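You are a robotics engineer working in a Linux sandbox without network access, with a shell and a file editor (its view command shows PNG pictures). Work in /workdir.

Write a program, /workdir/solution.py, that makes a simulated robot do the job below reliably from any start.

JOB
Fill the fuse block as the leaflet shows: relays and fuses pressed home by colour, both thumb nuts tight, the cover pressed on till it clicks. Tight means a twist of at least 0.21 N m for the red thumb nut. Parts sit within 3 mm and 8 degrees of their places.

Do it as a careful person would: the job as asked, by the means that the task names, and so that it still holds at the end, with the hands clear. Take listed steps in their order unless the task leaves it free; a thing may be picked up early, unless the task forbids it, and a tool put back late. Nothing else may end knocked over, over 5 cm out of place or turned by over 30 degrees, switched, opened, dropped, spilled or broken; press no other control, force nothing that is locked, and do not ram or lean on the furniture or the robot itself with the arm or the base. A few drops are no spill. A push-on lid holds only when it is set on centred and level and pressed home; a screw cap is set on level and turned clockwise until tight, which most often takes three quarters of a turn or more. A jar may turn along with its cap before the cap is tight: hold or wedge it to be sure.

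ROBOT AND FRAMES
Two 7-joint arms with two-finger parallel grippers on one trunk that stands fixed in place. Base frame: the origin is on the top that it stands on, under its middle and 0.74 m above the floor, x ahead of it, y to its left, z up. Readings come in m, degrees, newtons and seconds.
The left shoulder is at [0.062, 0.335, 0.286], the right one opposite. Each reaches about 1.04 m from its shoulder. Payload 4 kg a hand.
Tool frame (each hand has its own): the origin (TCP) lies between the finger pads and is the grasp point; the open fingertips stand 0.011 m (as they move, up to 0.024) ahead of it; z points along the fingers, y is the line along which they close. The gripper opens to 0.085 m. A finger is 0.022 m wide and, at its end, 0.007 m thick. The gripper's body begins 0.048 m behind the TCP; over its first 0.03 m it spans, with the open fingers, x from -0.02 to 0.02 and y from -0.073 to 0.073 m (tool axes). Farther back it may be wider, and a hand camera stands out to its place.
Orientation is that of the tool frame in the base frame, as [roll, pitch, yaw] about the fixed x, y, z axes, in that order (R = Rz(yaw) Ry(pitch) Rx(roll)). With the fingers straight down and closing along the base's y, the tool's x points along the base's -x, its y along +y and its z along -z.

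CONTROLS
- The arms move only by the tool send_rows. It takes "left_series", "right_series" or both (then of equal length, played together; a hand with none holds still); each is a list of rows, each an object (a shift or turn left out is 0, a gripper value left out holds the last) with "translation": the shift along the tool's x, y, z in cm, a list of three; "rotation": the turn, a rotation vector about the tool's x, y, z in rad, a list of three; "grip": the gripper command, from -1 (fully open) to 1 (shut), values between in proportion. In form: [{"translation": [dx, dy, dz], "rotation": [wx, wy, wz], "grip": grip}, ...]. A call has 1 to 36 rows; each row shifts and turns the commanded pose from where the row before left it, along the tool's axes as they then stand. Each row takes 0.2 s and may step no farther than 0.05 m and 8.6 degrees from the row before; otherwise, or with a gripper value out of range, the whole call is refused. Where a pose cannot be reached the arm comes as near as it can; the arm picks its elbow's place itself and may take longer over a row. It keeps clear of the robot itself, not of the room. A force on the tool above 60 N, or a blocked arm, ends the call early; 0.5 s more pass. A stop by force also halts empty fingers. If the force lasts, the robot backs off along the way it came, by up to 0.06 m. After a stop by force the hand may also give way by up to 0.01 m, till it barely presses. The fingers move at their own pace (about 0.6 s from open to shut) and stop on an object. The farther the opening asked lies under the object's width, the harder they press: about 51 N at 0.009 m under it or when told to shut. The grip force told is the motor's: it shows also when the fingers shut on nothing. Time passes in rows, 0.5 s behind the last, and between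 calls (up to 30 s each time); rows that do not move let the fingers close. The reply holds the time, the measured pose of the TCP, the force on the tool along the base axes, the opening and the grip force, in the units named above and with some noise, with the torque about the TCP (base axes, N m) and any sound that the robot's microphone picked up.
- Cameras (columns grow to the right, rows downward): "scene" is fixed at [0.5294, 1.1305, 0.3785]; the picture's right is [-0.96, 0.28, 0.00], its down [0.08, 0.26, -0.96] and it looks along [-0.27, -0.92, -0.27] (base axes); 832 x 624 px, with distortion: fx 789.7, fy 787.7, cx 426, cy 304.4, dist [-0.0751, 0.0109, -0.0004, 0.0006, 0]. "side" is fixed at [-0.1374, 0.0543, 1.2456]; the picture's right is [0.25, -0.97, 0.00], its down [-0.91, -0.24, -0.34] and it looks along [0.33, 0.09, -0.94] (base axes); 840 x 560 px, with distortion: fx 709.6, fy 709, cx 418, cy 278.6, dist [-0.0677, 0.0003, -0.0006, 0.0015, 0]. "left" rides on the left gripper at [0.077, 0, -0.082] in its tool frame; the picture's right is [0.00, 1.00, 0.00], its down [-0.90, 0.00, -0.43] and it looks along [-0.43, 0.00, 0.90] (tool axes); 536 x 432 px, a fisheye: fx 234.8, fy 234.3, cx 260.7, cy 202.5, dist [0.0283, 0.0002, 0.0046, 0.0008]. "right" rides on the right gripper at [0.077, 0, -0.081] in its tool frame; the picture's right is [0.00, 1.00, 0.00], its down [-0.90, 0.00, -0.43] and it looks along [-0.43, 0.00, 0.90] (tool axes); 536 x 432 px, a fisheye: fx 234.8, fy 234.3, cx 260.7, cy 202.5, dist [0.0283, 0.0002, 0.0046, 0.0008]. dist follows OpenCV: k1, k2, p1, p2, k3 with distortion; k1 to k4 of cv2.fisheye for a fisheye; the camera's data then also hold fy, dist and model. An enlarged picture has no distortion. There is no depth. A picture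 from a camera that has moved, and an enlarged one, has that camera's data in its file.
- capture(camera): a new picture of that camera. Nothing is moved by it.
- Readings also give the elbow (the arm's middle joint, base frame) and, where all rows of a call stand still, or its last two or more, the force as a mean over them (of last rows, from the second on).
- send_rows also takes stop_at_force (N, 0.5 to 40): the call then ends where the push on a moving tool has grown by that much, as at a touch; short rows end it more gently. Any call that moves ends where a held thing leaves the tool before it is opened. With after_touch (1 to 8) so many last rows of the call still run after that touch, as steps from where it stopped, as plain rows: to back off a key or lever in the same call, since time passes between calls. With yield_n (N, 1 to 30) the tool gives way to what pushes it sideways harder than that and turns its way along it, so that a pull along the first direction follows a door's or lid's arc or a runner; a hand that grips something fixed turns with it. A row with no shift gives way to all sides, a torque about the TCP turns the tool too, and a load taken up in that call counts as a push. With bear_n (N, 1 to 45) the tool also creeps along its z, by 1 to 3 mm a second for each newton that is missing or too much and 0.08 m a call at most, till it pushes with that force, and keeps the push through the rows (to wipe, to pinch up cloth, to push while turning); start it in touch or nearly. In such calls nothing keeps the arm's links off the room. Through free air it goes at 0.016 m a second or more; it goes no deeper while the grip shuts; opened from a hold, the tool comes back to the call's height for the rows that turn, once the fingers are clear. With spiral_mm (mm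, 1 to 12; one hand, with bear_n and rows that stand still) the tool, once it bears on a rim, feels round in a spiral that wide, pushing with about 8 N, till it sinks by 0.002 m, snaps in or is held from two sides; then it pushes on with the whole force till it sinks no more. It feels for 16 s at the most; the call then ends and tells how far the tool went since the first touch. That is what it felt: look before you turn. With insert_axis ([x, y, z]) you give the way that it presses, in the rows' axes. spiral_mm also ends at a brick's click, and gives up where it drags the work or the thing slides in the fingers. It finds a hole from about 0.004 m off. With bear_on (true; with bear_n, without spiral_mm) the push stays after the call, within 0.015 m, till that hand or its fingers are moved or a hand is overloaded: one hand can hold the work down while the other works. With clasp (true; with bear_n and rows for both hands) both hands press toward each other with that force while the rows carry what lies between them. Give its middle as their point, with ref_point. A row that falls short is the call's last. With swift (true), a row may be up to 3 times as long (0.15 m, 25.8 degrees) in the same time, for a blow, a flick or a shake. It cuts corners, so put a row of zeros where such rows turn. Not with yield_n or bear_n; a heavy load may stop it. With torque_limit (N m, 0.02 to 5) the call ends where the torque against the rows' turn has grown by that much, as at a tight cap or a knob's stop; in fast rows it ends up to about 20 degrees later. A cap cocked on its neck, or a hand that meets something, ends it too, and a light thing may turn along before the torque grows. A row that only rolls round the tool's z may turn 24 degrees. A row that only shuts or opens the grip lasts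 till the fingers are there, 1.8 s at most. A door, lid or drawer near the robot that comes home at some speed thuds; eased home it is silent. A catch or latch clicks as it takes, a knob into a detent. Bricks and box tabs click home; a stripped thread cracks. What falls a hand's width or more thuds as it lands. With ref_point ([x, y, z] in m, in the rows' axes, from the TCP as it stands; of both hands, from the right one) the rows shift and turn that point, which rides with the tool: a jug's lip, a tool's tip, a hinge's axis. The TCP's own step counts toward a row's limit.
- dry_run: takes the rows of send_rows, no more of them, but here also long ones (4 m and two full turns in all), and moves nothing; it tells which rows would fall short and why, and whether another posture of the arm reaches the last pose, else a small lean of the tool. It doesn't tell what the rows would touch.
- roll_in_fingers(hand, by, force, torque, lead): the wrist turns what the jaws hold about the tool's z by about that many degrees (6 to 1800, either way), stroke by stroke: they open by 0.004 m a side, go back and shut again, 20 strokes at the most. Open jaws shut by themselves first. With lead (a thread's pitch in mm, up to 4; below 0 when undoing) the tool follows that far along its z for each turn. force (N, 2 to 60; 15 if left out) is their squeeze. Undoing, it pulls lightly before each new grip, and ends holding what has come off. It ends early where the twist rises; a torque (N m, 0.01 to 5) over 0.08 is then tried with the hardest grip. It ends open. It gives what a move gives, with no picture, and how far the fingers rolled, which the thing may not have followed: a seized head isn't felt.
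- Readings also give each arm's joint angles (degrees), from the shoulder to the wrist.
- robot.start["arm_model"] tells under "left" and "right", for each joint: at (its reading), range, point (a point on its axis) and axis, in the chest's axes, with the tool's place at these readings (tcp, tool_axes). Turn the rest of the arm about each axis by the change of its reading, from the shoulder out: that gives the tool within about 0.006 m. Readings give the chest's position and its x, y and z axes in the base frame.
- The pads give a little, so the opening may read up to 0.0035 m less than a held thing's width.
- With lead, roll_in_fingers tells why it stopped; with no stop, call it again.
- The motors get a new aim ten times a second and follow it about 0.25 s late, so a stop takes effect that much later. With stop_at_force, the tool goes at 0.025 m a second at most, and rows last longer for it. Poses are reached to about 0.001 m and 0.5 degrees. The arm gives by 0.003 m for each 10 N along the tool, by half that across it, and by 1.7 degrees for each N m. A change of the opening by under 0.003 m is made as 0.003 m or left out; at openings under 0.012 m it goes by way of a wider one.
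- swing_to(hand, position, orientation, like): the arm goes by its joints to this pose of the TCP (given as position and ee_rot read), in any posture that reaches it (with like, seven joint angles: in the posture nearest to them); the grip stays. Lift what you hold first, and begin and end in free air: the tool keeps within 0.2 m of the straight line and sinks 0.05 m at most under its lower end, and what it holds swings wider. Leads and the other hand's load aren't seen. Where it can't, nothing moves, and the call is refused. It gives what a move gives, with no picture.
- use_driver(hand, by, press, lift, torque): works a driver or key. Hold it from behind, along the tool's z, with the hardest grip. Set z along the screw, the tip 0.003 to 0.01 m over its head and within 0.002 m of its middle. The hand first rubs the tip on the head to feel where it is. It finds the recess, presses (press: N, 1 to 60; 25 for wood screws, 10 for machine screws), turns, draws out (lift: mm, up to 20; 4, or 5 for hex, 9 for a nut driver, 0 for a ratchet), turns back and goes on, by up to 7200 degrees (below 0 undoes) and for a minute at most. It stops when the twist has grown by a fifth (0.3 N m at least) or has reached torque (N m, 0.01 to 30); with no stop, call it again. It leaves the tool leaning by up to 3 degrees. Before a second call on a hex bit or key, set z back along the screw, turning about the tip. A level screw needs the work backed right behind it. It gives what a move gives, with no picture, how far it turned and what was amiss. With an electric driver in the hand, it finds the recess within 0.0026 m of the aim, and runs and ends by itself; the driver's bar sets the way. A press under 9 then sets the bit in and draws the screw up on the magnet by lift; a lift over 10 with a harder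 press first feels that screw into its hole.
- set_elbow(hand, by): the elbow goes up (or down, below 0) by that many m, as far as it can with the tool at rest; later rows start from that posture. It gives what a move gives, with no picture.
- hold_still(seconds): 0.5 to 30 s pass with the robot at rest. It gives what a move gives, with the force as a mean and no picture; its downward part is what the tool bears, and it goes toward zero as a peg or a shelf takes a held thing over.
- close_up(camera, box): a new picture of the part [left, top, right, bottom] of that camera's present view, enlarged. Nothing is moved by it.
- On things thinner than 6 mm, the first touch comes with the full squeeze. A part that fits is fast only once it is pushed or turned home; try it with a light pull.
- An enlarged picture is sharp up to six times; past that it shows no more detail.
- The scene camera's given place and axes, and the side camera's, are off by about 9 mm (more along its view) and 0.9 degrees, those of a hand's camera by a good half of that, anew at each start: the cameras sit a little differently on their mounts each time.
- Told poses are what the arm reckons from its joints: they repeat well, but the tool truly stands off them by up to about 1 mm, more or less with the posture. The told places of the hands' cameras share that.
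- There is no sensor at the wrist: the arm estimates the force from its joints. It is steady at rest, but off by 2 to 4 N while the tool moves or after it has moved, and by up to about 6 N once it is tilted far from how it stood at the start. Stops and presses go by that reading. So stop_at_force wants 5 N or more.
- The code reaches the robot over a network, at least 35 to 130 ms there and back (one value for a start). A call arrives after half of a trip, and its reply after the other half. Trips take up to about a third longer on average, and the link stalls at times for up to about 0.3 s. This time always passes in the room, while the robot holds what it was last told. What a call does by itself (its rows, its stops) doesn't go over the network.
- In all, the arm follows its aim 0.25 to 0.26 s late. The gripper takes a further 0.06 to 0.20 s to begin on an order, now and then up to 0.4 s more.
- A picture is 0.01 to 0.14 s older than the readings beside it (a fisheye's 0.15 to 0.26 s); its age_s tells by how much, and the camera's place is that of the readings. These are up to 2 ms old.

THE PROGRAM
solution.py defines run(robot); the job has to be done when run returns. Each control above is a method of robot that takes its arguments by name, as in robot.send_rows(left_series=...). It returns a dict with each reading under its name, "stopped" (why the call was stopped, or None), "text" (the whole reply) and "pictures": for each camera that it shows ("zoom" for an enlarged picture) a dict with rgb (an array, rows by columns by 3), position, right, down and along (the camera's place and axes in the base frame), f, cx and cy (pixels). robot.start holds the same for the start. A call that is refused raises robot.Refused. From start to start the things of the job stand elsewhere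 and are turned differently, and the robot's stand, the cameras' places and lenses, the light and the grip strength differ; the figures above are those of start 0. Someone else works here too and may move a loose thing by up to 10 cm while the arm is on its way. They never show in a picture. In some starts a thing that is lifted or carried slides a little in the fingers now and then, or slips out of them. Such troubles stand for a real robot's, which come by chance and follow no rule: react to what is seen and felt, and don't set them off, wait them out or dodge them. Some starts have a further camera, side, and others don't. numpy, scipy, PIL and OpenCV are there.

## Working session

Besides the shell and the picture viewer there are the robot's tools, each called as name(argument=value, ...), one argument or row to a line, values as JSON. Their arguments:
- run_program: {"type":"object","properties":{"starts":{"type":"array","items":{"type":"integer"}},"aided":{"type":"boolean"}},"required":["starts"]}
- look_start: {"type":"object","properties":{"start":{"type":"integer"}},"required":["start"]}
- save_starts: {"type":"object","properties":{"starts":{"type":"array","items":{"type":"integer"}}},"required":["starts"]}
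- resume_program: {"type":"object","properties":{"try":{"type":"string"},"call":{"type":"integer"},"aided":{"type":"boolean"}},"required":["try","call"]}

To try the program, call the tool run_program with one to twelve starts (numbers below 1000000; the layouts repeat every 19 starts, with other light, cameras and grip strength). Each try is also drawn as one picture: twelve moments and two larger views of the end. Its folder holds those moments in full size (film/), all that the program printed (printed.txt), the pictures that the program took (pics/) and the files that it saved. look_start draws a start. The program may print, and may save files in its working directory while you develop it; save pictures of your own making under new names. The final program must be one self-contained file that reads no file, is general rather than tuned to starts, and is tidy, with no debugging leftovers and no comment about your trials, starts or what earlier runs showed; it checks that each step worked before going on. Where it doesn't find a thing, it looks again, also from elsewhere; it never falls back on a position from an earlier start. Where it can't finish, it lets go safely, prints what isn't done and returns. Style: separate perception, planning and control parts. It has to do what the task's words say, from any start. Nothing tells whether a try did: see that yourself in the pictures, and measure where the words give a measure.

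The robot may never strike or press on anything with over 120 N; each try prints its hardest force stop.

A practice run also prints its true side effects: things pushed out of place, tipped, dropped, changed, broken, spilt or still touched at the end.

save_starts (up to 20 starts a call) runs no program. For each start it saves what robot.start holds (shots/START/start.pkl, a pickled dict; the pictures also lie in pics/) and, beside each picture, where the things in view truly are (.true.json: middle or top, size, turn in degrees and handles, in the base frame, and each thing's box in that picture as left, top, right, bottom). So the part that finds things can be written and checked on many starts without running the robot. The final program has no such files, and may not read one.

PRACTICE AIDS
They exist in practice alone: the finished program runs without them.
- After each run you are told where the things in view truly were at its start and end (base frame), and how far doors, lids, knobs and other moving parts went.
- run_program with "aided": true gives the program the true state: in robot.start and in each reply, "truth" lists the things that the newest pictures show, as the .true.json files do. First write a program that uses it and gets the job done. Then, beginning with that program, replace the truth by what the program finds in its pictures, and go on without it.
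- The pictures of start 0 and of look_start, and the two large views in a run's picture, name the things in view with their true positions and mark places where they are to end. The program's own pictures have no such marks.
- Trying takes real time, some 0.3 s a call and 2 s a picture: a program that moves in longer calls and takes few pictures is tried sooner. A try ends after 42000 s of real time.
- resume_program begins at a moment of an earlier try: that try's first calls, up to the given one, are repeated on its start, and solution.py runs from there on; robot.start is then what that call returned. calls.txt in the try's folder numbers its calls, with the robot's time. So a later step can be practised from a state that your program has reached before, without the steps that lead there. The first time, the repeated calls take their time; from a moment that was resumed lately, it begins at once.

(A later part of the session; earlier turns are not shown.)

```bash
cd /workdir && ls && wc -l src/*
```

```text
bak
base.py
build.py
cal14.npy
dev
dim.py
dump.py
dv.py
ed.py
final.py
kin.py
kin2.py
lg
lib.py
meas.py
mont.py
old
pics
py
runs
scenes
shots
showv.py
solution.py
src
start0
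sweep.py
v
    29 src/00_head.py
    71 src/10_frames.py
   249 src/20_things.py
    23 src/22_hand.py
    92 src/30_view.py
   143 src/32_fit.py
   131 src/34_overview.py
    83 src/36_slots.py
   300 src/38_parts.py
    32 src/39_scene.py
   102 src/40_kin.py
   138 src/42_route.py
   333 src/44_grips.py
   179 src/60_control.py
   196 src/70_survey.py
   173 src/72_handling.py
   140 src/74_fitting.py
    67 src/80_job.py
  2481 total
```

```bash
cd /workdir && cat src/44_grips.py
```

```text
# ======================================================================================
# Planning: grips, and how a part gets from where it lies to its seat
# ======================================================================================

HOVER = 70 * MM
PAD_WIDTH = 22 * MM
RELEASE = 6 * MM                # how much wider than a fitted part the jaws open to leave it
LEAST_DEPTH = 5 * MM            # of a grip from above; the pads squeeze a part out of a shallower one
LEAST_BITE = 5                  # square mm on which each pad has to bear
SURE_PAD = np.float32([(9.5, -36), (9.5, -1.5), (-9.5, -1.5), (-9.5, -36)])    # a pad less its rim, in mm


@dataclass(eq=False)
class Grip:
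    """How the jaws take a part: the tool's pose in the part's frame."""
    pose: np.ndarray
    width: float
    cost: float = 0.0
    play: float = 8 * MM

    @property
    def opening(self):
        return self.width + self.play


def grip_round(shape, tips, cost=0.0):
    """The grip with the fingertips at a pose in a shape's frame, centred on what is between the pads.

    None if the pads would hardly get hold of the body.
    """
    back = invert(tips)
    x, y, z = carry(back, shape.skeleton).T
    held = y[(np.abs(x) < PAD_WIDTH / 2) & (z < -0.3 * MM)]
    if len(held) < 6 or np.ptp(held) > 0.07:
        return None
    corners = [carry(back, np.vstack(solid.rings)) / MM for solid in shape.solids if solid.role == 'body']
    bite = min(sum(bearing_area(points * [1, side, 1], (side * held).max() / MM) for points in corners) for side in (1, -1))
    if bite < LEAST_BITE:
        return None
    return Grip(tips @ shift(y=(held.min() + held.max()) / 2, z=-tip_reach(np.ptp(held))), np.ptp(held), cost + 40 / bite)


def bearing_area(corners, pad):
    """The area in which a pad at some y bears on a solid; all in mm, from the middle between the fingertips."""
    face = corners[np.abs(corners[:, 1] - pad) < 1.2]
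    if len(face) < 3 or corners[:, 1].max() > pad + 1.2:
        return 0.0
    return cv2.intersectConvexConvex(cv2.convexHull(np.float32(face[:, ::2])), SURE_PAD)[0]


@functools.cache
def fitting_grips(kind):
    """The grips from above with which a part can be put into its seat."""
    yaws = {NUT: range(0, 360, 30), RELAY: range(0, 360, 90)}.get(kind, (0, 180))
    most = {NUT: 0, BLADE: 50, COVER: 40}.get(kind, 30)
    shares = [share for share in (1, 0.8, 0.55) if share * kind.hold_depth > LEAST_DEPTH]
    grips = []
    for yaw, lean, share in itertools.product(yaws, range(-most, most + 1, 10), shares):
        depth, slope = share * kind.hold_depth, np.radians(abs(lean))
        corner = np.sign(lean) * min(PAD_WIDTH / 2, depth / 2 / max(np.tan(slope), 0.01))
        tips = (downward([0, 0, kind.shape.high[2] - depth], yaw) @ shift(x=-corner)
                @ turn('y', lean) @ shift(x=np.sign(lean) * PAD_WIDTH / 2))
        grips.append(grip_round(kind.shape, tips, abs(lean) / 3 + 16 * (1 - share) ** 2))
    return [grip for grip in grips if grip]


def lifting_grips(part):
    """The grips with which a part can be lifted from the way it lies."""
    shape, grips = part.kind.shape, []
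    corners = carry(part.pose, shape.body_corners) - part.middle
    if part.kind is not NUT:
        closings = [axis for axis in part.pose[:3, :3].T if abs(axis[2]) < 0.6]
    elif abs(part.pose[2, 2]) > 0.95:
        closings = [turn('z', heading)[:3, 0] for heading in range(0, 180, 30)]
    else:
        closings = [unit(np.cross(UP, part.pose[:3, 2]))]
    height = np.ptp(corners[:, 2])
    levels = (0.4 * MM, 1.2 * MM) if height < 10 * MM else (0.15 * height, 0.6 * height)
    for closing, level, side, lean in itertools.product(closings, levels, (1, -1), (0, 15, -15, 30, -30, 45, -45)):
        across = side * unit(closing * [1, 1, abs(closing[2]) > 0.09])
        down = unit(across[2] * across - UP)
        lowest_line = frame(part.middle, np.c_[np.cross(across, down), across, down]) @ shift(z=(corners @ down).max() - level)
        for offset in np.sign(lean) * np.array([4, 0, -4, -8, -12]) if lean else (0, 6, -6, 12.1, -12.1):
            tips = lowest_line @ shift(x=offset * MM) @ turn('y', lean) @ shift(x=np.sign(lean) * PAD_WIDTH / 2)
            grips.append(grip_round(shape, invert(part.pose) @ tips, abs(lean) / 6))
    return [replace(grip, cost=grip.cost + extra, play=play * MM) for grip in grips if grip for play, extra in ((8, 0), (4, 5))]


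def dragging_grips(part):
    """The poses in which the shut fingers are just over a part, to press on it and drag it along."""
    top, grips = frame([*part.middle[:2], carry(part.pose, part.kind.shape.corners)[:, 2].max() + 0.5 * MM]), []
    for yaw, (lean, offset) in itertools.product(range(0, 360, 30), ((0, 0), (0, 7), (0, -7), (20, 0), (-20, 0), (40, 0), (-40, 0))):
        tips = top @ downward((0, 0, 0), yaw, lean) @ shift(x=offset * MM + np.sign(lean) * PAD_WIDTH / 2)
        grips.append(Grip(invert(part.pose) @ backed(tips, tip_reach(0)), 0.0, abs(lean) / 6 + abs(offset) / 4, 0.0))
    return grips


def grips_for(purpose, part):
    return fitting_grips(part.kind) if purpose == 'fit' else dragging_grips(part) if purpose == 'drag' else lifting_grips(part)


def leaves_room(giving, taking):
    """Whether the other hand can take a part with its grip while one hand holds it; the fingertips may just touch."""
    return taking.pose[:3, 2] @ giving.pose[:3, 2] < 0.4 and all(
        room([(hand_shape(first), giving.pose)], [(hand_shape(second), backed(taking.pose, 1.7 * MM))], MM) > 0.7 * MM
        for first, second in ((giving.width, taking.width), (giving.width, taking.opening), (giving.opening, taking.width)))


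def upward(pose):
    """The steepest way up for a tool that does not lead along the line on which its jaws close."""
    return unit(UP - pose[2, 1] * pose[:3, 1])


def above(pose, height):
    return frame(height * upward(pose)) @ pose


def backed(pose, distance):
    return pose @ shift(z=-distance)


def cheapest(options, rest_of_cost, limit=np.inf):
    """An option of nearly the least total cost, and that cost; the rest is only worked out where it matters.

    options: pairs of a first cost and an option.
    """
    best = None
    for cost, option in sorted(options, key=lambda pair: pair[0]):
        if cost >= limit - 1.5 * (best is not None):
            break
        total = cost + rest_of_cost(option)
        if total < limit:
            best, limit = option, total
    return best, limit if best is not None else np.inf


@dataclass
class Pick:
    """An arm goes for a part, to 'fit' it, 'pass' it to the other hand, or 'move' or 'drag' it to a better place."""
    arm: 'Arm'
    part: Part
    grip: Grip
    purpose: str

    @property
    def pose(self):
        return self.part.pose @ self.grip.pose

    @property
    def way_out(self):
        """The direction in which the hand comes back; a part in a slot has to come straight up."""
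        return upward(self.pose) if self.purpose == 'fit' else -self.pose[:3, 2]

    def drawn_back(self, distance):
        return frame(distance * self.way_out) @ self.pose


class Planner:
    """Chooses arms and grips. Costs are in the units of a posture's strain."""
    DETOURS = {'fit': 0.0, 'pass': 9.0, 'move': 30.0, 'drag': 38.0}

    def __init__(self, arms, scene):
        self.arms, self.scene = arms, scene
        self.tried = []     # tool poses that have had their turn

    def posture_cost(self, arm, pose, start):
        """The cost of the postures for a short straight way to a pose."""
        first = stance(arm, start)
        last = first and stance(arm, pose)
        if not last or np.abs(first.joints - last.joints).max() > 40:
            return np.inf
        gaps = [gap_between(pose, other) for other in self.tried if np.abs(other - pose)[:3, 3].max() < 8 * MM]
        return max(first.strain, last.strain) + first.travel / 90 + 5 * sum(angle < 8 for _, angle in gaps)

    @staticmethod
    def crowding(grip, drawn_back, bodies, held=()):
        """The cost of the tight places on the open hand's way to a grip."""
        way = [(hand_shape(grip.opening), drawn_back(gap * MM)) for gap in (0, 3, 15, 32, 50, 70)]
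        shut = [(hand_shape(grip.width), drawn_back(0))]
        if min(lowest(shut + way), room(shut + way[:1], bodies, MM)) < 0 or room(way[:1], held, MM) < 0.3 * MM:
            return np.inf
        least = room(way[1:], bodies, 3 * MM)
        return 2 * (3 - least / MM) if least > 0.4 * MM else np.inf

    def seating(self, arm, seat, grip):
        """The pose in the block's frame in which an arm with that grip seats a part, and its cost."""
        def tool(pose):
            return self.scene.block @ pose @ grip.pose

        def first_cost(pose):
            cost = self.posture_cost(arm, tool(pose), above(tool(pose), HOVER))
            return cost + abs(stance(arm, tool(pose)).joints[6]) / 40 if seat.kind is NUT and cost < np.inf else cost

        poses = [seat.pose @ turn('z', twin) for twin in seat.kind.twins]
        bodies = self.scene.bodies(loose=False) if seat.kind is COVER else self.scene.bodies()
        return cheapest([(first_cost(pose), pose) for pose in poses], lambda pose: self.crowding(
            Grip(grip.pose, grip.width, play=RELEASE), functools.partial(above, tool(pose)), bodies))

    def fitting_ways(self, seat):
        """For each arm, the grips with which it can fill a seat, and how much more than the best each costs."""
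        grips = fitting_grips(seat.kind)
        if seat.kind is NUT:
            costs = {arm: self.seating(arm, seat, grips[0])[1] for arm in self.arms}
            ways = {arm: [(grip.cost + costs[arm], grip) for grip in grips] for arm in self.arms}
        else:
            ways = {arm: [(grip.cost + self.seating(arm, seat, grip)[1], grip) for grip in grips] for arm in self.arms}
        least = min(cost for arm in ways for cost, _ in ways[arm])
        return {arm: sorted(((cost - least, grip) for cost, grip in ways[arm] if cost < np.inf), key=lambda way: way[0])
                for arm in ways}

    def pick_for(self, seat):
        """The best way to go for one of the loose parts that belong in a seat, or None."""
        parts, ways = self.scene.loose_for(seat), self.fitting_ways(seat)
        best, limit = self.useful_pick(parts, ways)
        for purpose, rest_of_cost in (('move', self.pick_cost), ('drag', self.drag_cost)):
            options = [(self.DETOURS[purpose] + grip.cost, Pick(arm, part, grip, purpose)) for part in parts
                       if limit > self.DETOURS[purpose] for grip in grips_for(purpose, part) for arm in self.arms]
            pick, cost = cheapest(options, rest_of_cost, limit)
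            best, limit = pick or best, min(cost, limit)
        self.tried += [best.pose] if best else []
        return best

    def adjusted(self, pick, pose):
        """A pick fitted anew to its part, as near as can be to a tool pose; None if it is no longer free."""
        picks = [replace(pick, grip=grip) for grip in grips_for(pick.purpose, pick.part) if grip.play == pick.grip.play]
        nearest = min(picks, key=lambda other: np.dot(gap_between(other.pose, pose), (1 / MM, 1)), default=None)
        return nearest if nearest and self.pick_cost(nearest) < np.inf else None

    def pick_cost(self, pick):
        cost = self.posture_cost(pick.arm, pick.pose, pick.drawn_back(HOVER))
        if cost == np.inf:
            return cost
        cost += 40 * max(0.0, 0.7 - pick.part.quality)
        return cost + self.crowding(pick.grip, pick.drawn_back, self.scene.bodies(without=pick.part), [pick.part.body])

    def drag_cost(self, pick):
        cost = self.pick_cost(pick)
        return cost if cost == np.inf else cost + self.drag_way(pick)[1]

    def drag_way(self, pick):
        """The level shift that best drags a part into the open, and its cost."""
        bodies, bench = self.scene.bodies(without=pick.part), self.scene.bench
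        space = bench.clearances(bodies, bench_edge=True)
        hand, shape = hand_shape(0), pick.part.kind.shape
        tightest = min(room([(shape, shift(z=2 * MM) @ pick.part.pose)], bodies), MM) - 0.3 * MM

        def way_cost(way):
            moves = [frame(way * share) for share in np.linspace(0, 1, int(np.linalg.norm(way) / (8 * MM)))[1:]]
            free = (room([(shape, move @ shift(z=2 * MM) @ pick.part.pose) for move in moves], bodies) > tightest
                    and room([(hand, move @ pick.pose) for move in moves], bodies) > MM)
            return self.posture_cost(pick.arm, frame(way) @ pick.pose, pick.pose) / 4 if free else np.inf

        ways = [length * turn('z', heading)[:3, 0] for length in (0.03, 0.05, 0.08, 0.11) for heading in range(0, 360, 30)]
        clearances = pick_pixels(space, bench.cells(pick.part.middle + ways)[:, ::-1])
        return cheapest([(200 * max(0.06 - clear, 0) + 30 * np.linalg.norm(way), way)
                         for way, clear in zip(ways, clearances) if clear > shape.radius], way_cost)

    def useful_pick(self, parts, ways):
        """The best pick after which the part can be fitted, straight away or by the other hand."""
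        options = [(cost, Pick(arm, part, grip, 'fit')) for part in parts if part.pose[2, 2] > 0.8
                   for arm in self.arms for cost, grip in ways[arm]]
        best, limit = cheapest(options, self.pick_cost)
        options = [(self.DETOURS['pass'] + grip.cost + ways[arm.partner][0][0], Pick(arm, part, grip, 'pass'))
                   for part in parts if limit > self.DETOURS['pass'] and part.pose[2, 2] <= 0.8
                   for grip in lifting_grips(part) for arm in self.arms if ways[arm.partner] and grip.cost < 11]
        passing, cost = cheapest(options, lambda pick: self.passing_cost(pick, ways[pick.arm.partner]), limit)
        return (passing, cost) if passing else (best, limit)

    def passing_cost(self, pick, ways):
        upright = [grip for grip in fitting_grips(pick.part.kind) if grip.pose[2, 2] < -0.999]
        shallowest = max(grip.pose[2, 3] for grip in upright)
        if not any(leaves_room(pick.grip, grip) for grip in upright if grip.pose[2, 3] > shallowest - 0.1 * MM):
            return np.inf
        cost = self.pick_cost(pick)
        taking = (dear for dear, grip in ways if cost < np.inf and leaves_room(pick.grip, grip))
        return cost + next(taking, np.inf) - ways[0][0]

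    def meeting(self, giver, giving, ways):
        """The pose in which a hand best holds a part out, and the other hand's grip on it."""
        options = []
        for cost, grip in itertools.islice((way for way in ways if leaves_room(giving, way[1])), 4):
            inward = unit(grip.pose[:3, 2] - giving.pose[:3, 2]) * giver.outward
            total = giving.pose[:3, 2] + grip.pose[:3, 2]
            down = unit(total) if np.linalg.norm(total) > 0.3 else unit(np.cross(inward, giving.pose[:3, 1]))
            axes = np.array([np.cross(inward, -down), inward, -down])
            for x, z, roll in itertools.product((0.34, 0.42), (0.13, 0.19), range(0, 360, 30) if np.linalg.norm(total) < 0.3 else (0, 25, -25)):
                part = shift(x, 0, z) @ turn('y', roll) @ frame(axes=axes)
                options.append((cost + 30 * (z - 0.13) + (abs(roll) == 25), (part, grip)))
        best, _ = cheapest(options, lambda option: self.meeting_cost(giver, giving, *option))
        if best is None:
            raise Setback('the hands find no way to meet')
        return best

    def taking(self, giver, ways, planned):
        """The grip near a planned tool pose with which the other hand takes over what a hand holds out, or None."""
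        giving, part = giver.load_grip, giver.load_in_place.pose
        turns = [(cost, gap_between(part @ grip.pose, planned)[1], grip) for cost, grip in ways]
        options = [(cost + angle / 5, grip) for cost, angle, grip in turns if angle < 25]
        return cheapest(options, lambda grip: 0.0 if leaves_room(giving, grip) else np.inf)[0]

    def meeting_cost(self, giver, giving, part, taking):
        hands = [(giver, giving), (giver.partner, taking)]
        cost = sum(self.posture_cost(arm, part @ grip.pose, backed(part @ grip.pose, HOVER)) for arm, grip in hands)
        bodies = [(hand_shape(grip.opening), backed(part @ grip.pose, gap)) for _, grip in hands for gap in (0, HOVER)]
        return cost if cost < np.inf and min(lowest(bodies), room(bodies, self.scene.bodies())) > 25 * MM else np.inf

    def showing(self, arm):
        """Tool poses at which an arm shows the part in its hand to the other one, and that one looks at it."""
        tips = arm.load_grip.pose @ shift(z=tip_reach(arm.load_width))
        looks = [(0.0, Grip(backed(tips @ turn('x', side) @ turn('z', roll), 0.06), 0.02))
                 for side in (90, -90) for roll in (0, 180)]
        part, look = self.meeting(arm, arm.load_grip, looks)
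        return part @ arm.load_grip.pose, part @ look.pose

    def resting_place(self, arm, seat):
        """Where an arm can lay its part on the bare bench, if possible so that it can go on to its seat."""
        load, grip, shape = arm.load, arm.load_grip, arm.load.kind.shape
        options, bodies = [], self.scene.bodies()
        spots = self.scene.free_spots(min(shape.radius, 0.07))[:40]
        for rest, twin, heading in itertools.product(load.kind.rests, load.kind.twins, range(0, 360, 30)):
            pose = turn('z', heading) @ rest @ turn('z', twin) @ frame(-shape.middle)
            lean = 1 + (pose @ grip.pose)[2, 2]
            if lean < 0.4:
                low = lowest([(shape, pose), (hand_shape(grip.width), pose @ grip.pose)])
                options += [(number / 4 + 10 * np.linalg.norm(spot - arm.pose[:2, 3]) + 10 * lean,
                             Part(load.kind, load.colour, shift(*spot, 0.7 * MM - low) @ pose, 1.0))
                            for number, spot in enumerate(spots)]
        places = (Pick(arm, part, grip, 'move') for _, part in sorted(options, key=lambda pair: pair[0]))
        places = (place for place in places if self.pick_cost(place) < 8 and room([place.part.body], bodies) > 10 * MM)
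        places, ways = list(itertools.islice(places, 8)), self.fitting_ways(seat)
        if not places:
            raise Setback(f'there is no place to set the {load} down')
        return next((place for place in places if self.useful_pick([place.part], ways)[1] < 24), places[0])
```

```bash
cd /workdir && cat src/72_handling.py src/74_fitting.py src/80_job.py
```

```text
# ======================================================================================
# Control: taking parts up, passing them on and setting them down
# ======================================================================================

TOUCH = 14      # the force at which a careful approach stops
DRAGGING = 8    # the force with which a fingertip presses on a part that it drags


class Handler:
    """Brings a part into a hand, in a grip with which it can be fitted."""

    def __init__(self, scene, planner, mover, surveyor):
        self.scene, self.planner, self.mover, self.surveyor = scene, planner, mover, surveyor

    def fetch(self, seat):
        """Returns the arm that then holds the part for a seat."""
        for _ in range(4):
            pick = self.approach(seat)
            if pick.purpose == 'drag':
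                self.drag(pick)
                continue
            self.take_up(pick)
            if pick.purpose == 'fit':
                return pick.arm
            if pick.purpose == 'pass':
                self.hand_over(pick.arm, seat)
                return pick.arm.partner
            self.set_down(pick.arm, seat)
        raise Setback('the part does not come to lie where it can be gripped')

    def approach(self, seat):
        """Hover over a part for the seat until a close look agrees with the plan."""
        for _ in range(4):
            pick = self.planner.pick_for(seat)
            if pick is None:
                self.surveyor.look_again(self.scene.loose_for(seat)[0])
                raise Setback('the fingers find no room at the part')
            arm, planned = pick.arm, pick.pose
            arm.grip(pick.grip.opening)
            self.mover.go(stance(arm, pick.drawn_back(HOVER)))
            arm.settle()
            self.surveyor.take_in(close_look(arm, pick.part, 0.13), pick.part)
            if pick.part not in self.scene.loose:
                raise Setback(f'the {pick.part} is no longer where it was')
            if pick := self.planner.adjusted(pick, planned):
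                distance, angle = gap_between(pick.pose, planned)
                if distance < 8 * MM and angle < 15:
                    return pick
        raise Setback('the part does not lie as it seemed to')

    def drag(self, pick):
        """Press on a part with the shut fingers, draw it into the open and look where it has come to."""
        arm, (way, _) = pick.arm, self.planner.drag_way(pick)
        if way is None:
            raise Setback(f'there is no way to drag the {pick.part} clear')
        with arm.reaching_in(pick.way_out):
            arm.slide(pick.drawn_back(12 * MM), 0.02)
            arm.slide(pick.pose, 4 * MM, rest=1, stop_at_force=TOUCH)
            pressing = arm.chain.sag(arm.joints, -DRAGGING * UP) @ shift(z=-0.5 * MM) @ pick.pose
            arm.follow([pressing] * 2 + straight(pressing, frame(way) @ pressing, 4 * MM))
        pick.part.pose, pick.part.views = frame(way) @ pick.part.pose, []
        arm.grip(0.04)
        self.surveyor.take_in(close_look(arm, pick.part, 0.13), pick.part)

    def take_up(self, pick):
        arm, part = pick.arm, pick.part
        with arm.reaching_in(pick.way_out):
            arm.slide(pick.drawn_back(25 * MM), 0.02, rest=2)
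            if refit(part, close_look(arm, part, 0.06), self.scene, closely=True) is False:
                self.scene.loose.remove(part)
                raise Setback(f'the {part} is no longer where it was')
            pick = self.planner.adjusted(pick, pick.pose) or pick
            self.scene.loose.remove(part)
            self.close_in(arm, pick.drawn_back(12 * MM), part, pick.grip)
        check_hold(arm)

    @staticmethod
    def close_in(arm, standoff, part, grip):
        """Go from a pose just short of a part to a grip on it, and shut the jaws."""
        arm.slide(standoff, 7 * MM)
        arm.slide(part.pose @ grip.pose, 4 * MM, rest=1, stop_at_force=TOUCH)
        arm.grip(0)
        note('shut', arm.side, 'w %.1f for %.1f' % (arm.opening / MM, grip.width / MM))
        if abs(arm.opening - grip.width) > 2.5 * MM:
            arm.grip(max(grip.opening, arm.opening + 4 * MM))
            raise Setback(f'the {arm.side} hand did not get hold of the {part}')
        arm.load, arm.load_width = replace(part, pose=invert(arm.pose) @ part.pose, views=[]), grip.width
        arm.load.pose = between_pads(arm.load)

    def hand_over(self, giver, seat):
        taker, ways = giver.partner, self.planner.fitting_ways(seat)[giver.partner]
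        for _ in range(3):
            offer, grip = self.planner.meeting(giver, giver.load_grip, ways)
            self.mover.go(stance(giver, offer @ giver.load_grip.pose))
            check_hold(giver)
            taker.grip(grip.opening)
            planned = giver.load_in_place.pose @ grip.pose
            self.mover.go(stance(taker, backed(planned, HOVER)), alone=False)
            taker.settle()
            measure_load(giver, (giver, taker))
            with taker.reaching_in(-planned[:3, 2]):
                if self.take_over(giver, ways, planned):
                    return check_hold(taker)
        raise Setback('the hands do not come together')

    def take_over(self, giver, ways, planned):
        """Tells whether the other hand took the part from a hand, with its tool near a planned pose."""
        taker = giver.partner
        for last_look in (False, True):
            part, grip = giver.load_in_place, self.planner.taking(giver, ways, planned)
            if grip is None:
                return False
            if not last_look:
                taker.slide(backed(part.pose @ grip.pose, 25 * MM), 0.02, rest=2)
                measure_load(giver, (giver, taker))
        self.close_in(taker, backed(part.pose @ grip.pose, 10 * MM), part, grip)
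        giver.grip(giver.load_grip.opening)
        giver.load = None
        giver.withdraw(-giver.aim[:3, 2], HOVER)
        return True

    def inspect(self, arm):
        """Show the part in a hand to the other one's camera, to learn just how it lies in the fingers."""
        showing, looking = self.planner.showing(arm)
        self.mover.go(stance(arm, showing))
        check_hold(arm)
        self.mover.go(stance(arm.partner, looking), alone=False)
        arm.partner.settle()
        measure_load(arm, (arm, arm.partner))

    def set_down(self, arm, seat):
        """Lay the part in a hand on the bare bench, and look how it has come to rest."""
        place = self.planner.resting_place(arm, seat)
        self.mover.go(stance(arm, place.drawn_back(HOVER)))
        check_hold(arm)
        with arm.reaching_in(place.way_out):
            arm.slide(place.drawn_back(15 * MM), 0.02)
            arm.follow(straight(arm.aim, place.pose, 3 * MM), stop_at_force=TOUCH)
            arm.grip(place.grip.opening)
            arm.load = None
        if place.part.kind is COVER:
            self.scene.loose.append(place.part)
        self.surveyor.take_in(close_look(arm, place.part, 0.13))


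def check_hold(arm):
    if not arm.holding:
        raise Setback(f'the {arm.load} has slipped out of the {arm.side} hand')


def close_look(arm, part, width):
    """A view of a part's body, at least that wide."""
    return arm.close_view(part.middle, max(width, 2.6 * min(part.kind.shape.radius, 0.09)))


def measure_load(arm, onlookers, width=0.06):
    """Look with the cameras of some arms how a part lies in a hand.

    Returns the last view, and whether the part still lay as it was thought to.
    """
    check_hold(arm)
    part = arm.load_in_place
    views = [close_look(onlooker, part, width) for onlooker in onlookers]
    pose, quality = fit_held(part, arm.pose, views)
    note('measure_load', arm.side, len(views), 'moved', (carry(invert(arm.pose), replace(part, pose=pose).middle) - arm.load.middle) / MM, 'ang %.1f q %.2f' % (gap_between(pose, part.pose)[1], quality))
    if quality < 0.5 and len(views) > 1:
        raise Setback(f'it is not to be seen how the {part} lies in the fingers')
    if part.kind is RELAY:
        pose = first_of(stripe_turned(replace(part, pose=pose), views[-1]), pose)
    moved = np.linalg.norm(carry(pose, part.kind.shape.middle) - part.middle)
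    if quality > 0.5:
        arm.load.pose = invert(arm.pose) @ pose
    return views[-1], quality > 0.5 and moved < 1.6 * MM and gap_between(pose, part.pose)[1] < 5
# ======================================================================================
# Control: putting parts into their seats
# ======================================================================================

NUT_TORQUE = 0.3    # N m; tight is 0.21
NUT_PITCH = 1.25    # mm
HOME = 3 * MM       # how far over its seat a part may seem to be when it is home
PUSHES = (12, 20, 27, 33, 39, 45, 51)   # N
FEELING_OFFSETS = [(0, 0), (1.7, 0), (-1.7, 0), (0, 1.7), (0, -1.7)]    # mm


class Fitter:
    """Sets the part in a hand into its seat, makes it fast and checks that it is."""

    def __init__(self, scene, planner, mover, handler):
        self.scene, self.planner, self.mover, self.handler = scene, planner, mover, handler

    def fit(self, arm, seat):
        misses = 0
        for _ in range(6):
            pose = self.hover(arm, seat)
            with arm.reaching_in(upward(arm.aim)):
                goal = self.line_up(arm, seat, pose)
                clicks = arm.link.clicks
                if goal is not None and (self.feel_in if seat.kind is BLADE else self.lower_in)(arm, goal):
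                    part = replace(arm.load, pose=goal)
                    fast = self.make_fast(arm, clicks)
                    arm.grip(arm.load_width + RELEASE)
                    arm.load = None
                    break
            misses += goal is not None
            if misses == 3:
                self.planner.tried.append(tool_for(arm, goal, 0))
                raise Setback(f'the {arm.load} does not go in')
            if seat.kind is not COVER:
                self.handler.inspect(arm)
        else:
            raise Setback(f'the {arm.load} does not stay put in the fingers')
        self.confirm(arm, seat, part, fast)

    def hover(self, arm, seat):
        """Carry the part over its seat; returns the pose on the block that it is to end in."""
        pose, _ = self.planner.seating(arm, seat, arm.load_grip)
        if pose is None:
            raise Setback(f'the {arm.side} arm cannot seat the {arm.load} as it is held')
        self.mover.go(stance(arm, tool_for(arm, arm.block @ pose, HOVER)))
        check_hold(arm)
        return pose

    @staticmethod
    def line_up(arm, seat, pose):
        """See the part and its seat in one view. Returns the pose to end in; None if the part has slid."""
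        goal = arm.block @ pose
        arm.slide(tool_for(arm, goal, seat.kind.engage + 12 * MM), 0.02, rest=2)
        view, unmoved = measure_load(arm, [arm], 0.11)
        block = local_block(view, arm.block, goal[:3, 3])
        note('line_up', seat.label, arm.side, 'lean %.0f' % np.degrees(np.arccos(min(1, -arm.pose[2, 2]))), 'block', None if block is None else ((block - arm.block)[:3, 3] / MM).round(1))
        return first_of(block, arm.block) @ pose if unmoved else None

    @staticmethod
    def lower_in(arm, goal):
        """Lower a part into its seat, if need be feeling round for it. Tells whether it went in."""
        engage = arm.load.kind.engage
        arm.slide(tool_for(arm, goal, engage + 3 * MM), 4 * MM, rest=1, stop_at_force=TOUCH)
        for options in ({}, {'spiral_mm': 4}):
            arm.bear(10, 1.8, **options)
            check_hold(arm)
            note('lowered', ((arm.load_in_place.pose - goal)[:3, 3] / MM).round(1))
            if (arm.load_in_place.pose - goal)[2, 3] < engage - 2.5 * MM:
                return True
        return False

    @staticmethod
    def feel_in(arm, goal):
        """Try a short-pinned fuse at and around its seat: the contacts yield to a push, the socket's top does not."""
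        engage, clicks = arm.load.kind.engage, arm.link.clicks
        for offset in FEELING_OFFSETS:
            place = goal @ shift(*np.array(offset) * MM)
            arm.slide(tool_for(arm, place, engage + 3 * MM), 4 * MM, rest=1, stop_at_force=TOUCH)
            arm.follow([tool_for(arm, place, engage + 0.5 * MM)] * 2)
            sunk = arm.press((4, 12, 20))
            check_hold(arm)
            note('felt', offset, 'sunk %.1f' % (sunk / MM), ((arm.load_in_place.pose - goal)[:3, 3] / MM).round(1))
            if sunk > 0.9 * MM or arm.link.clicks > clicks:
                return True
            arm.follow([shift(z=4 * MM) @ arm.aim])
        return False

    @staticmethod
    def make_fast(arm, clicks):
        """Tighten a nut, or press a push fit home unless it has clicked by now. Tells whether it is fast."""
        if arm.load.kind is MAIN:
            return True
        if arm.load.kind is NUT:
            return any(arm.roll(1800, NUT_TORQUE, NUT_PITCH) for _ in range(6))
        if arm.link.clicks == clicks:
            arm.press(PUSHES)
        return arm.link.clicks > clicks

    def confirm(self, arm, seat, part, fast):
        """Look whether a part that has been let go is home; a push fit that is not gets pressed on its top."""
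        seen = self.look_at(arm, part)
        if seen is not None and seat.kind not in (MAIN, NUT) and (not fast or (seen - part.pose)[2, 3] > HOME):
            self.press_top(arm, replace(part, pose=seen))
            seen, fast = self.look_at(arm, part), True
        if seen is None:
            raise Setback(f'the {part} is not in its seat')
        if not fast or (seen - part.pose)[2, 3] > HOME:
            self.scene.loose.append(replace(part, pose=seen))
            raise Setback(f'the {part} is not home')
        self.scene.fitted[seat] = part

    def look_at(self, arm, part):
        """The pose in which a part stands in its seat, or None if it is not there."""
        shape, bodies, views = part.kind.shape, self.scene.bodies(), [close_look(arm, part, 0.08)]
        poses = [fit_pose(shape, shift(z=lift) @ part.pose, views, (0.5, 0.5, 2, 3, 3, 1), bodies)
                 for lift in np.arange(0, part.kind.engage, 2.5 * MM)]
        pose, quality = best_of(shape, poses, views, bodies)
        note('look_at', part, 'off', ((pose - part.pose)[:3, 3] / MM).round(1), 'ang %.1f q %.2f' % (gap_between(pose, part.pose)[1], quality))
        return pose if quality > 0.5 else None

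    @staticmethod
    def press_top(arm, part):
        """Press on a part's top with the tips of the shut fingers."""
        top = carry(part.pose, [0, 0, part.kind.shape.high[2]])
        lower_end = np.clip(-arm.aim[2, 0] / 0.1, -1, 1) * (PAD_WIDTH / 2 - 2 * MM)
        touching = frame(top, arm.aim[:3, :3]) @ shift(x=-lower_end, z=-tip_reach(0))
        arm.grip(0)
        with arm.reaching_in(upward(touching)):
            arm.slide(above(touching, 15 * MM), 0.02)
            arm.slide(above(touching, 2 * MM), 4 * MM, rest=1, stop_at_force=TOUCH)
            arm.follow([touching] * 2)
            arm.press((5, *PUSHES))
        arm.grip(part.kind.size[1] + 2 * RELEASE)
        arm.settle()


def tool_for(arm, goal, height):
    """The tool's pose with the part in the hand at some height over a goal."""
    return shift(z=height) @ goal @ invert(arm.load.pose)
# ======================================================================================
# The job
# ======================================================================================

class Job:
    """Fills the seats in the leaflet's order, trying each again after a setback."""
    ATTEMPTS = 6

    def __init__(self, robot):
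        self.link = Link(robot)
        self.arms = left, right = Arm(self.link, 'left'), Arm(self.link, 'right')
        left.partner, right.partner = right, left
        self.scene = Scene([(TRUNK, UPRIGHT), *((ARM_BASE, shift(*arm.chain.shoulder[:2])) for arm in self.arms)])
        self.mover, self.planner = Mover(self.arms, self.scene), Planner(self.arms, self.scene)
        self.surveyor = Surveyor(self.arms, self.scene, self.mover)
        self.handler = Handler(self.scene, self.planner, self.mover, self.surveyor)
        self.fitter = Fitter(self.scene, self.planner, self.mover, self.handler)

    def do(self):
        if self.persist('survey', self.surveyor.begin):
            for _, step in itertools.groupby(SEATS, key=lambda seat: seat.kind):
                for seat in filter(self.is_due, list(step) * 2):
                    self.persist(str(seat), functools.partial(self.fill, seat))
                    self.persist(str(seat), functools.partial(self.empty_hands, seat))
        self.persist('hands', self.clear_hands)
        undone = [str(seat) for seat in SEATS if seat not in self.scene.fitted]
        print('Not done: ' + ', '.join(undone) if undone else 'The fuse block is filled and covered.')

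    def is_due(self, seat):
        return seat not in self.scene.fitted and all(other in self.scene.fitted for other in beneath(seat))

    def persist(self, label, step):
        """Tells whether a step worked out in one of its attempts."""
        for _ in range(self.ATTEMPTS):
            try:
                step()
                return True
            except Setback as setback:
                print(f'{label}: {setback}')
        return False

    def fill(self, seat):
        trouble_spot = self.link.busy.pose[:3, 3]
        self.empty_hands(seat)
        if self.surveyor.find(seat, trouble_spot):
            self.fitter.fit(self.handler.fetch(seat), seat)
        else:
            print(f'{seat}: no such part is to be seen')

    def empty_hands(self, seat):
        for arm in self.arms:
            if arm.holding:
                self.handler.set_down(arm, seat)
            arm.load = None

    def clear_hands(self):
        for arm in self.arms:
            self.mover.go(self.mover.home(arm))


def beneath(seat):
    """The seats that have to be filled before a seat can be."""
    return [other for other in SEATS[:SEATS.index(seat)] if seat.kind is COVER or seat.kind is NUT and other.kind is MAIN]


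def run(robot):
    Job(robot).do()
```

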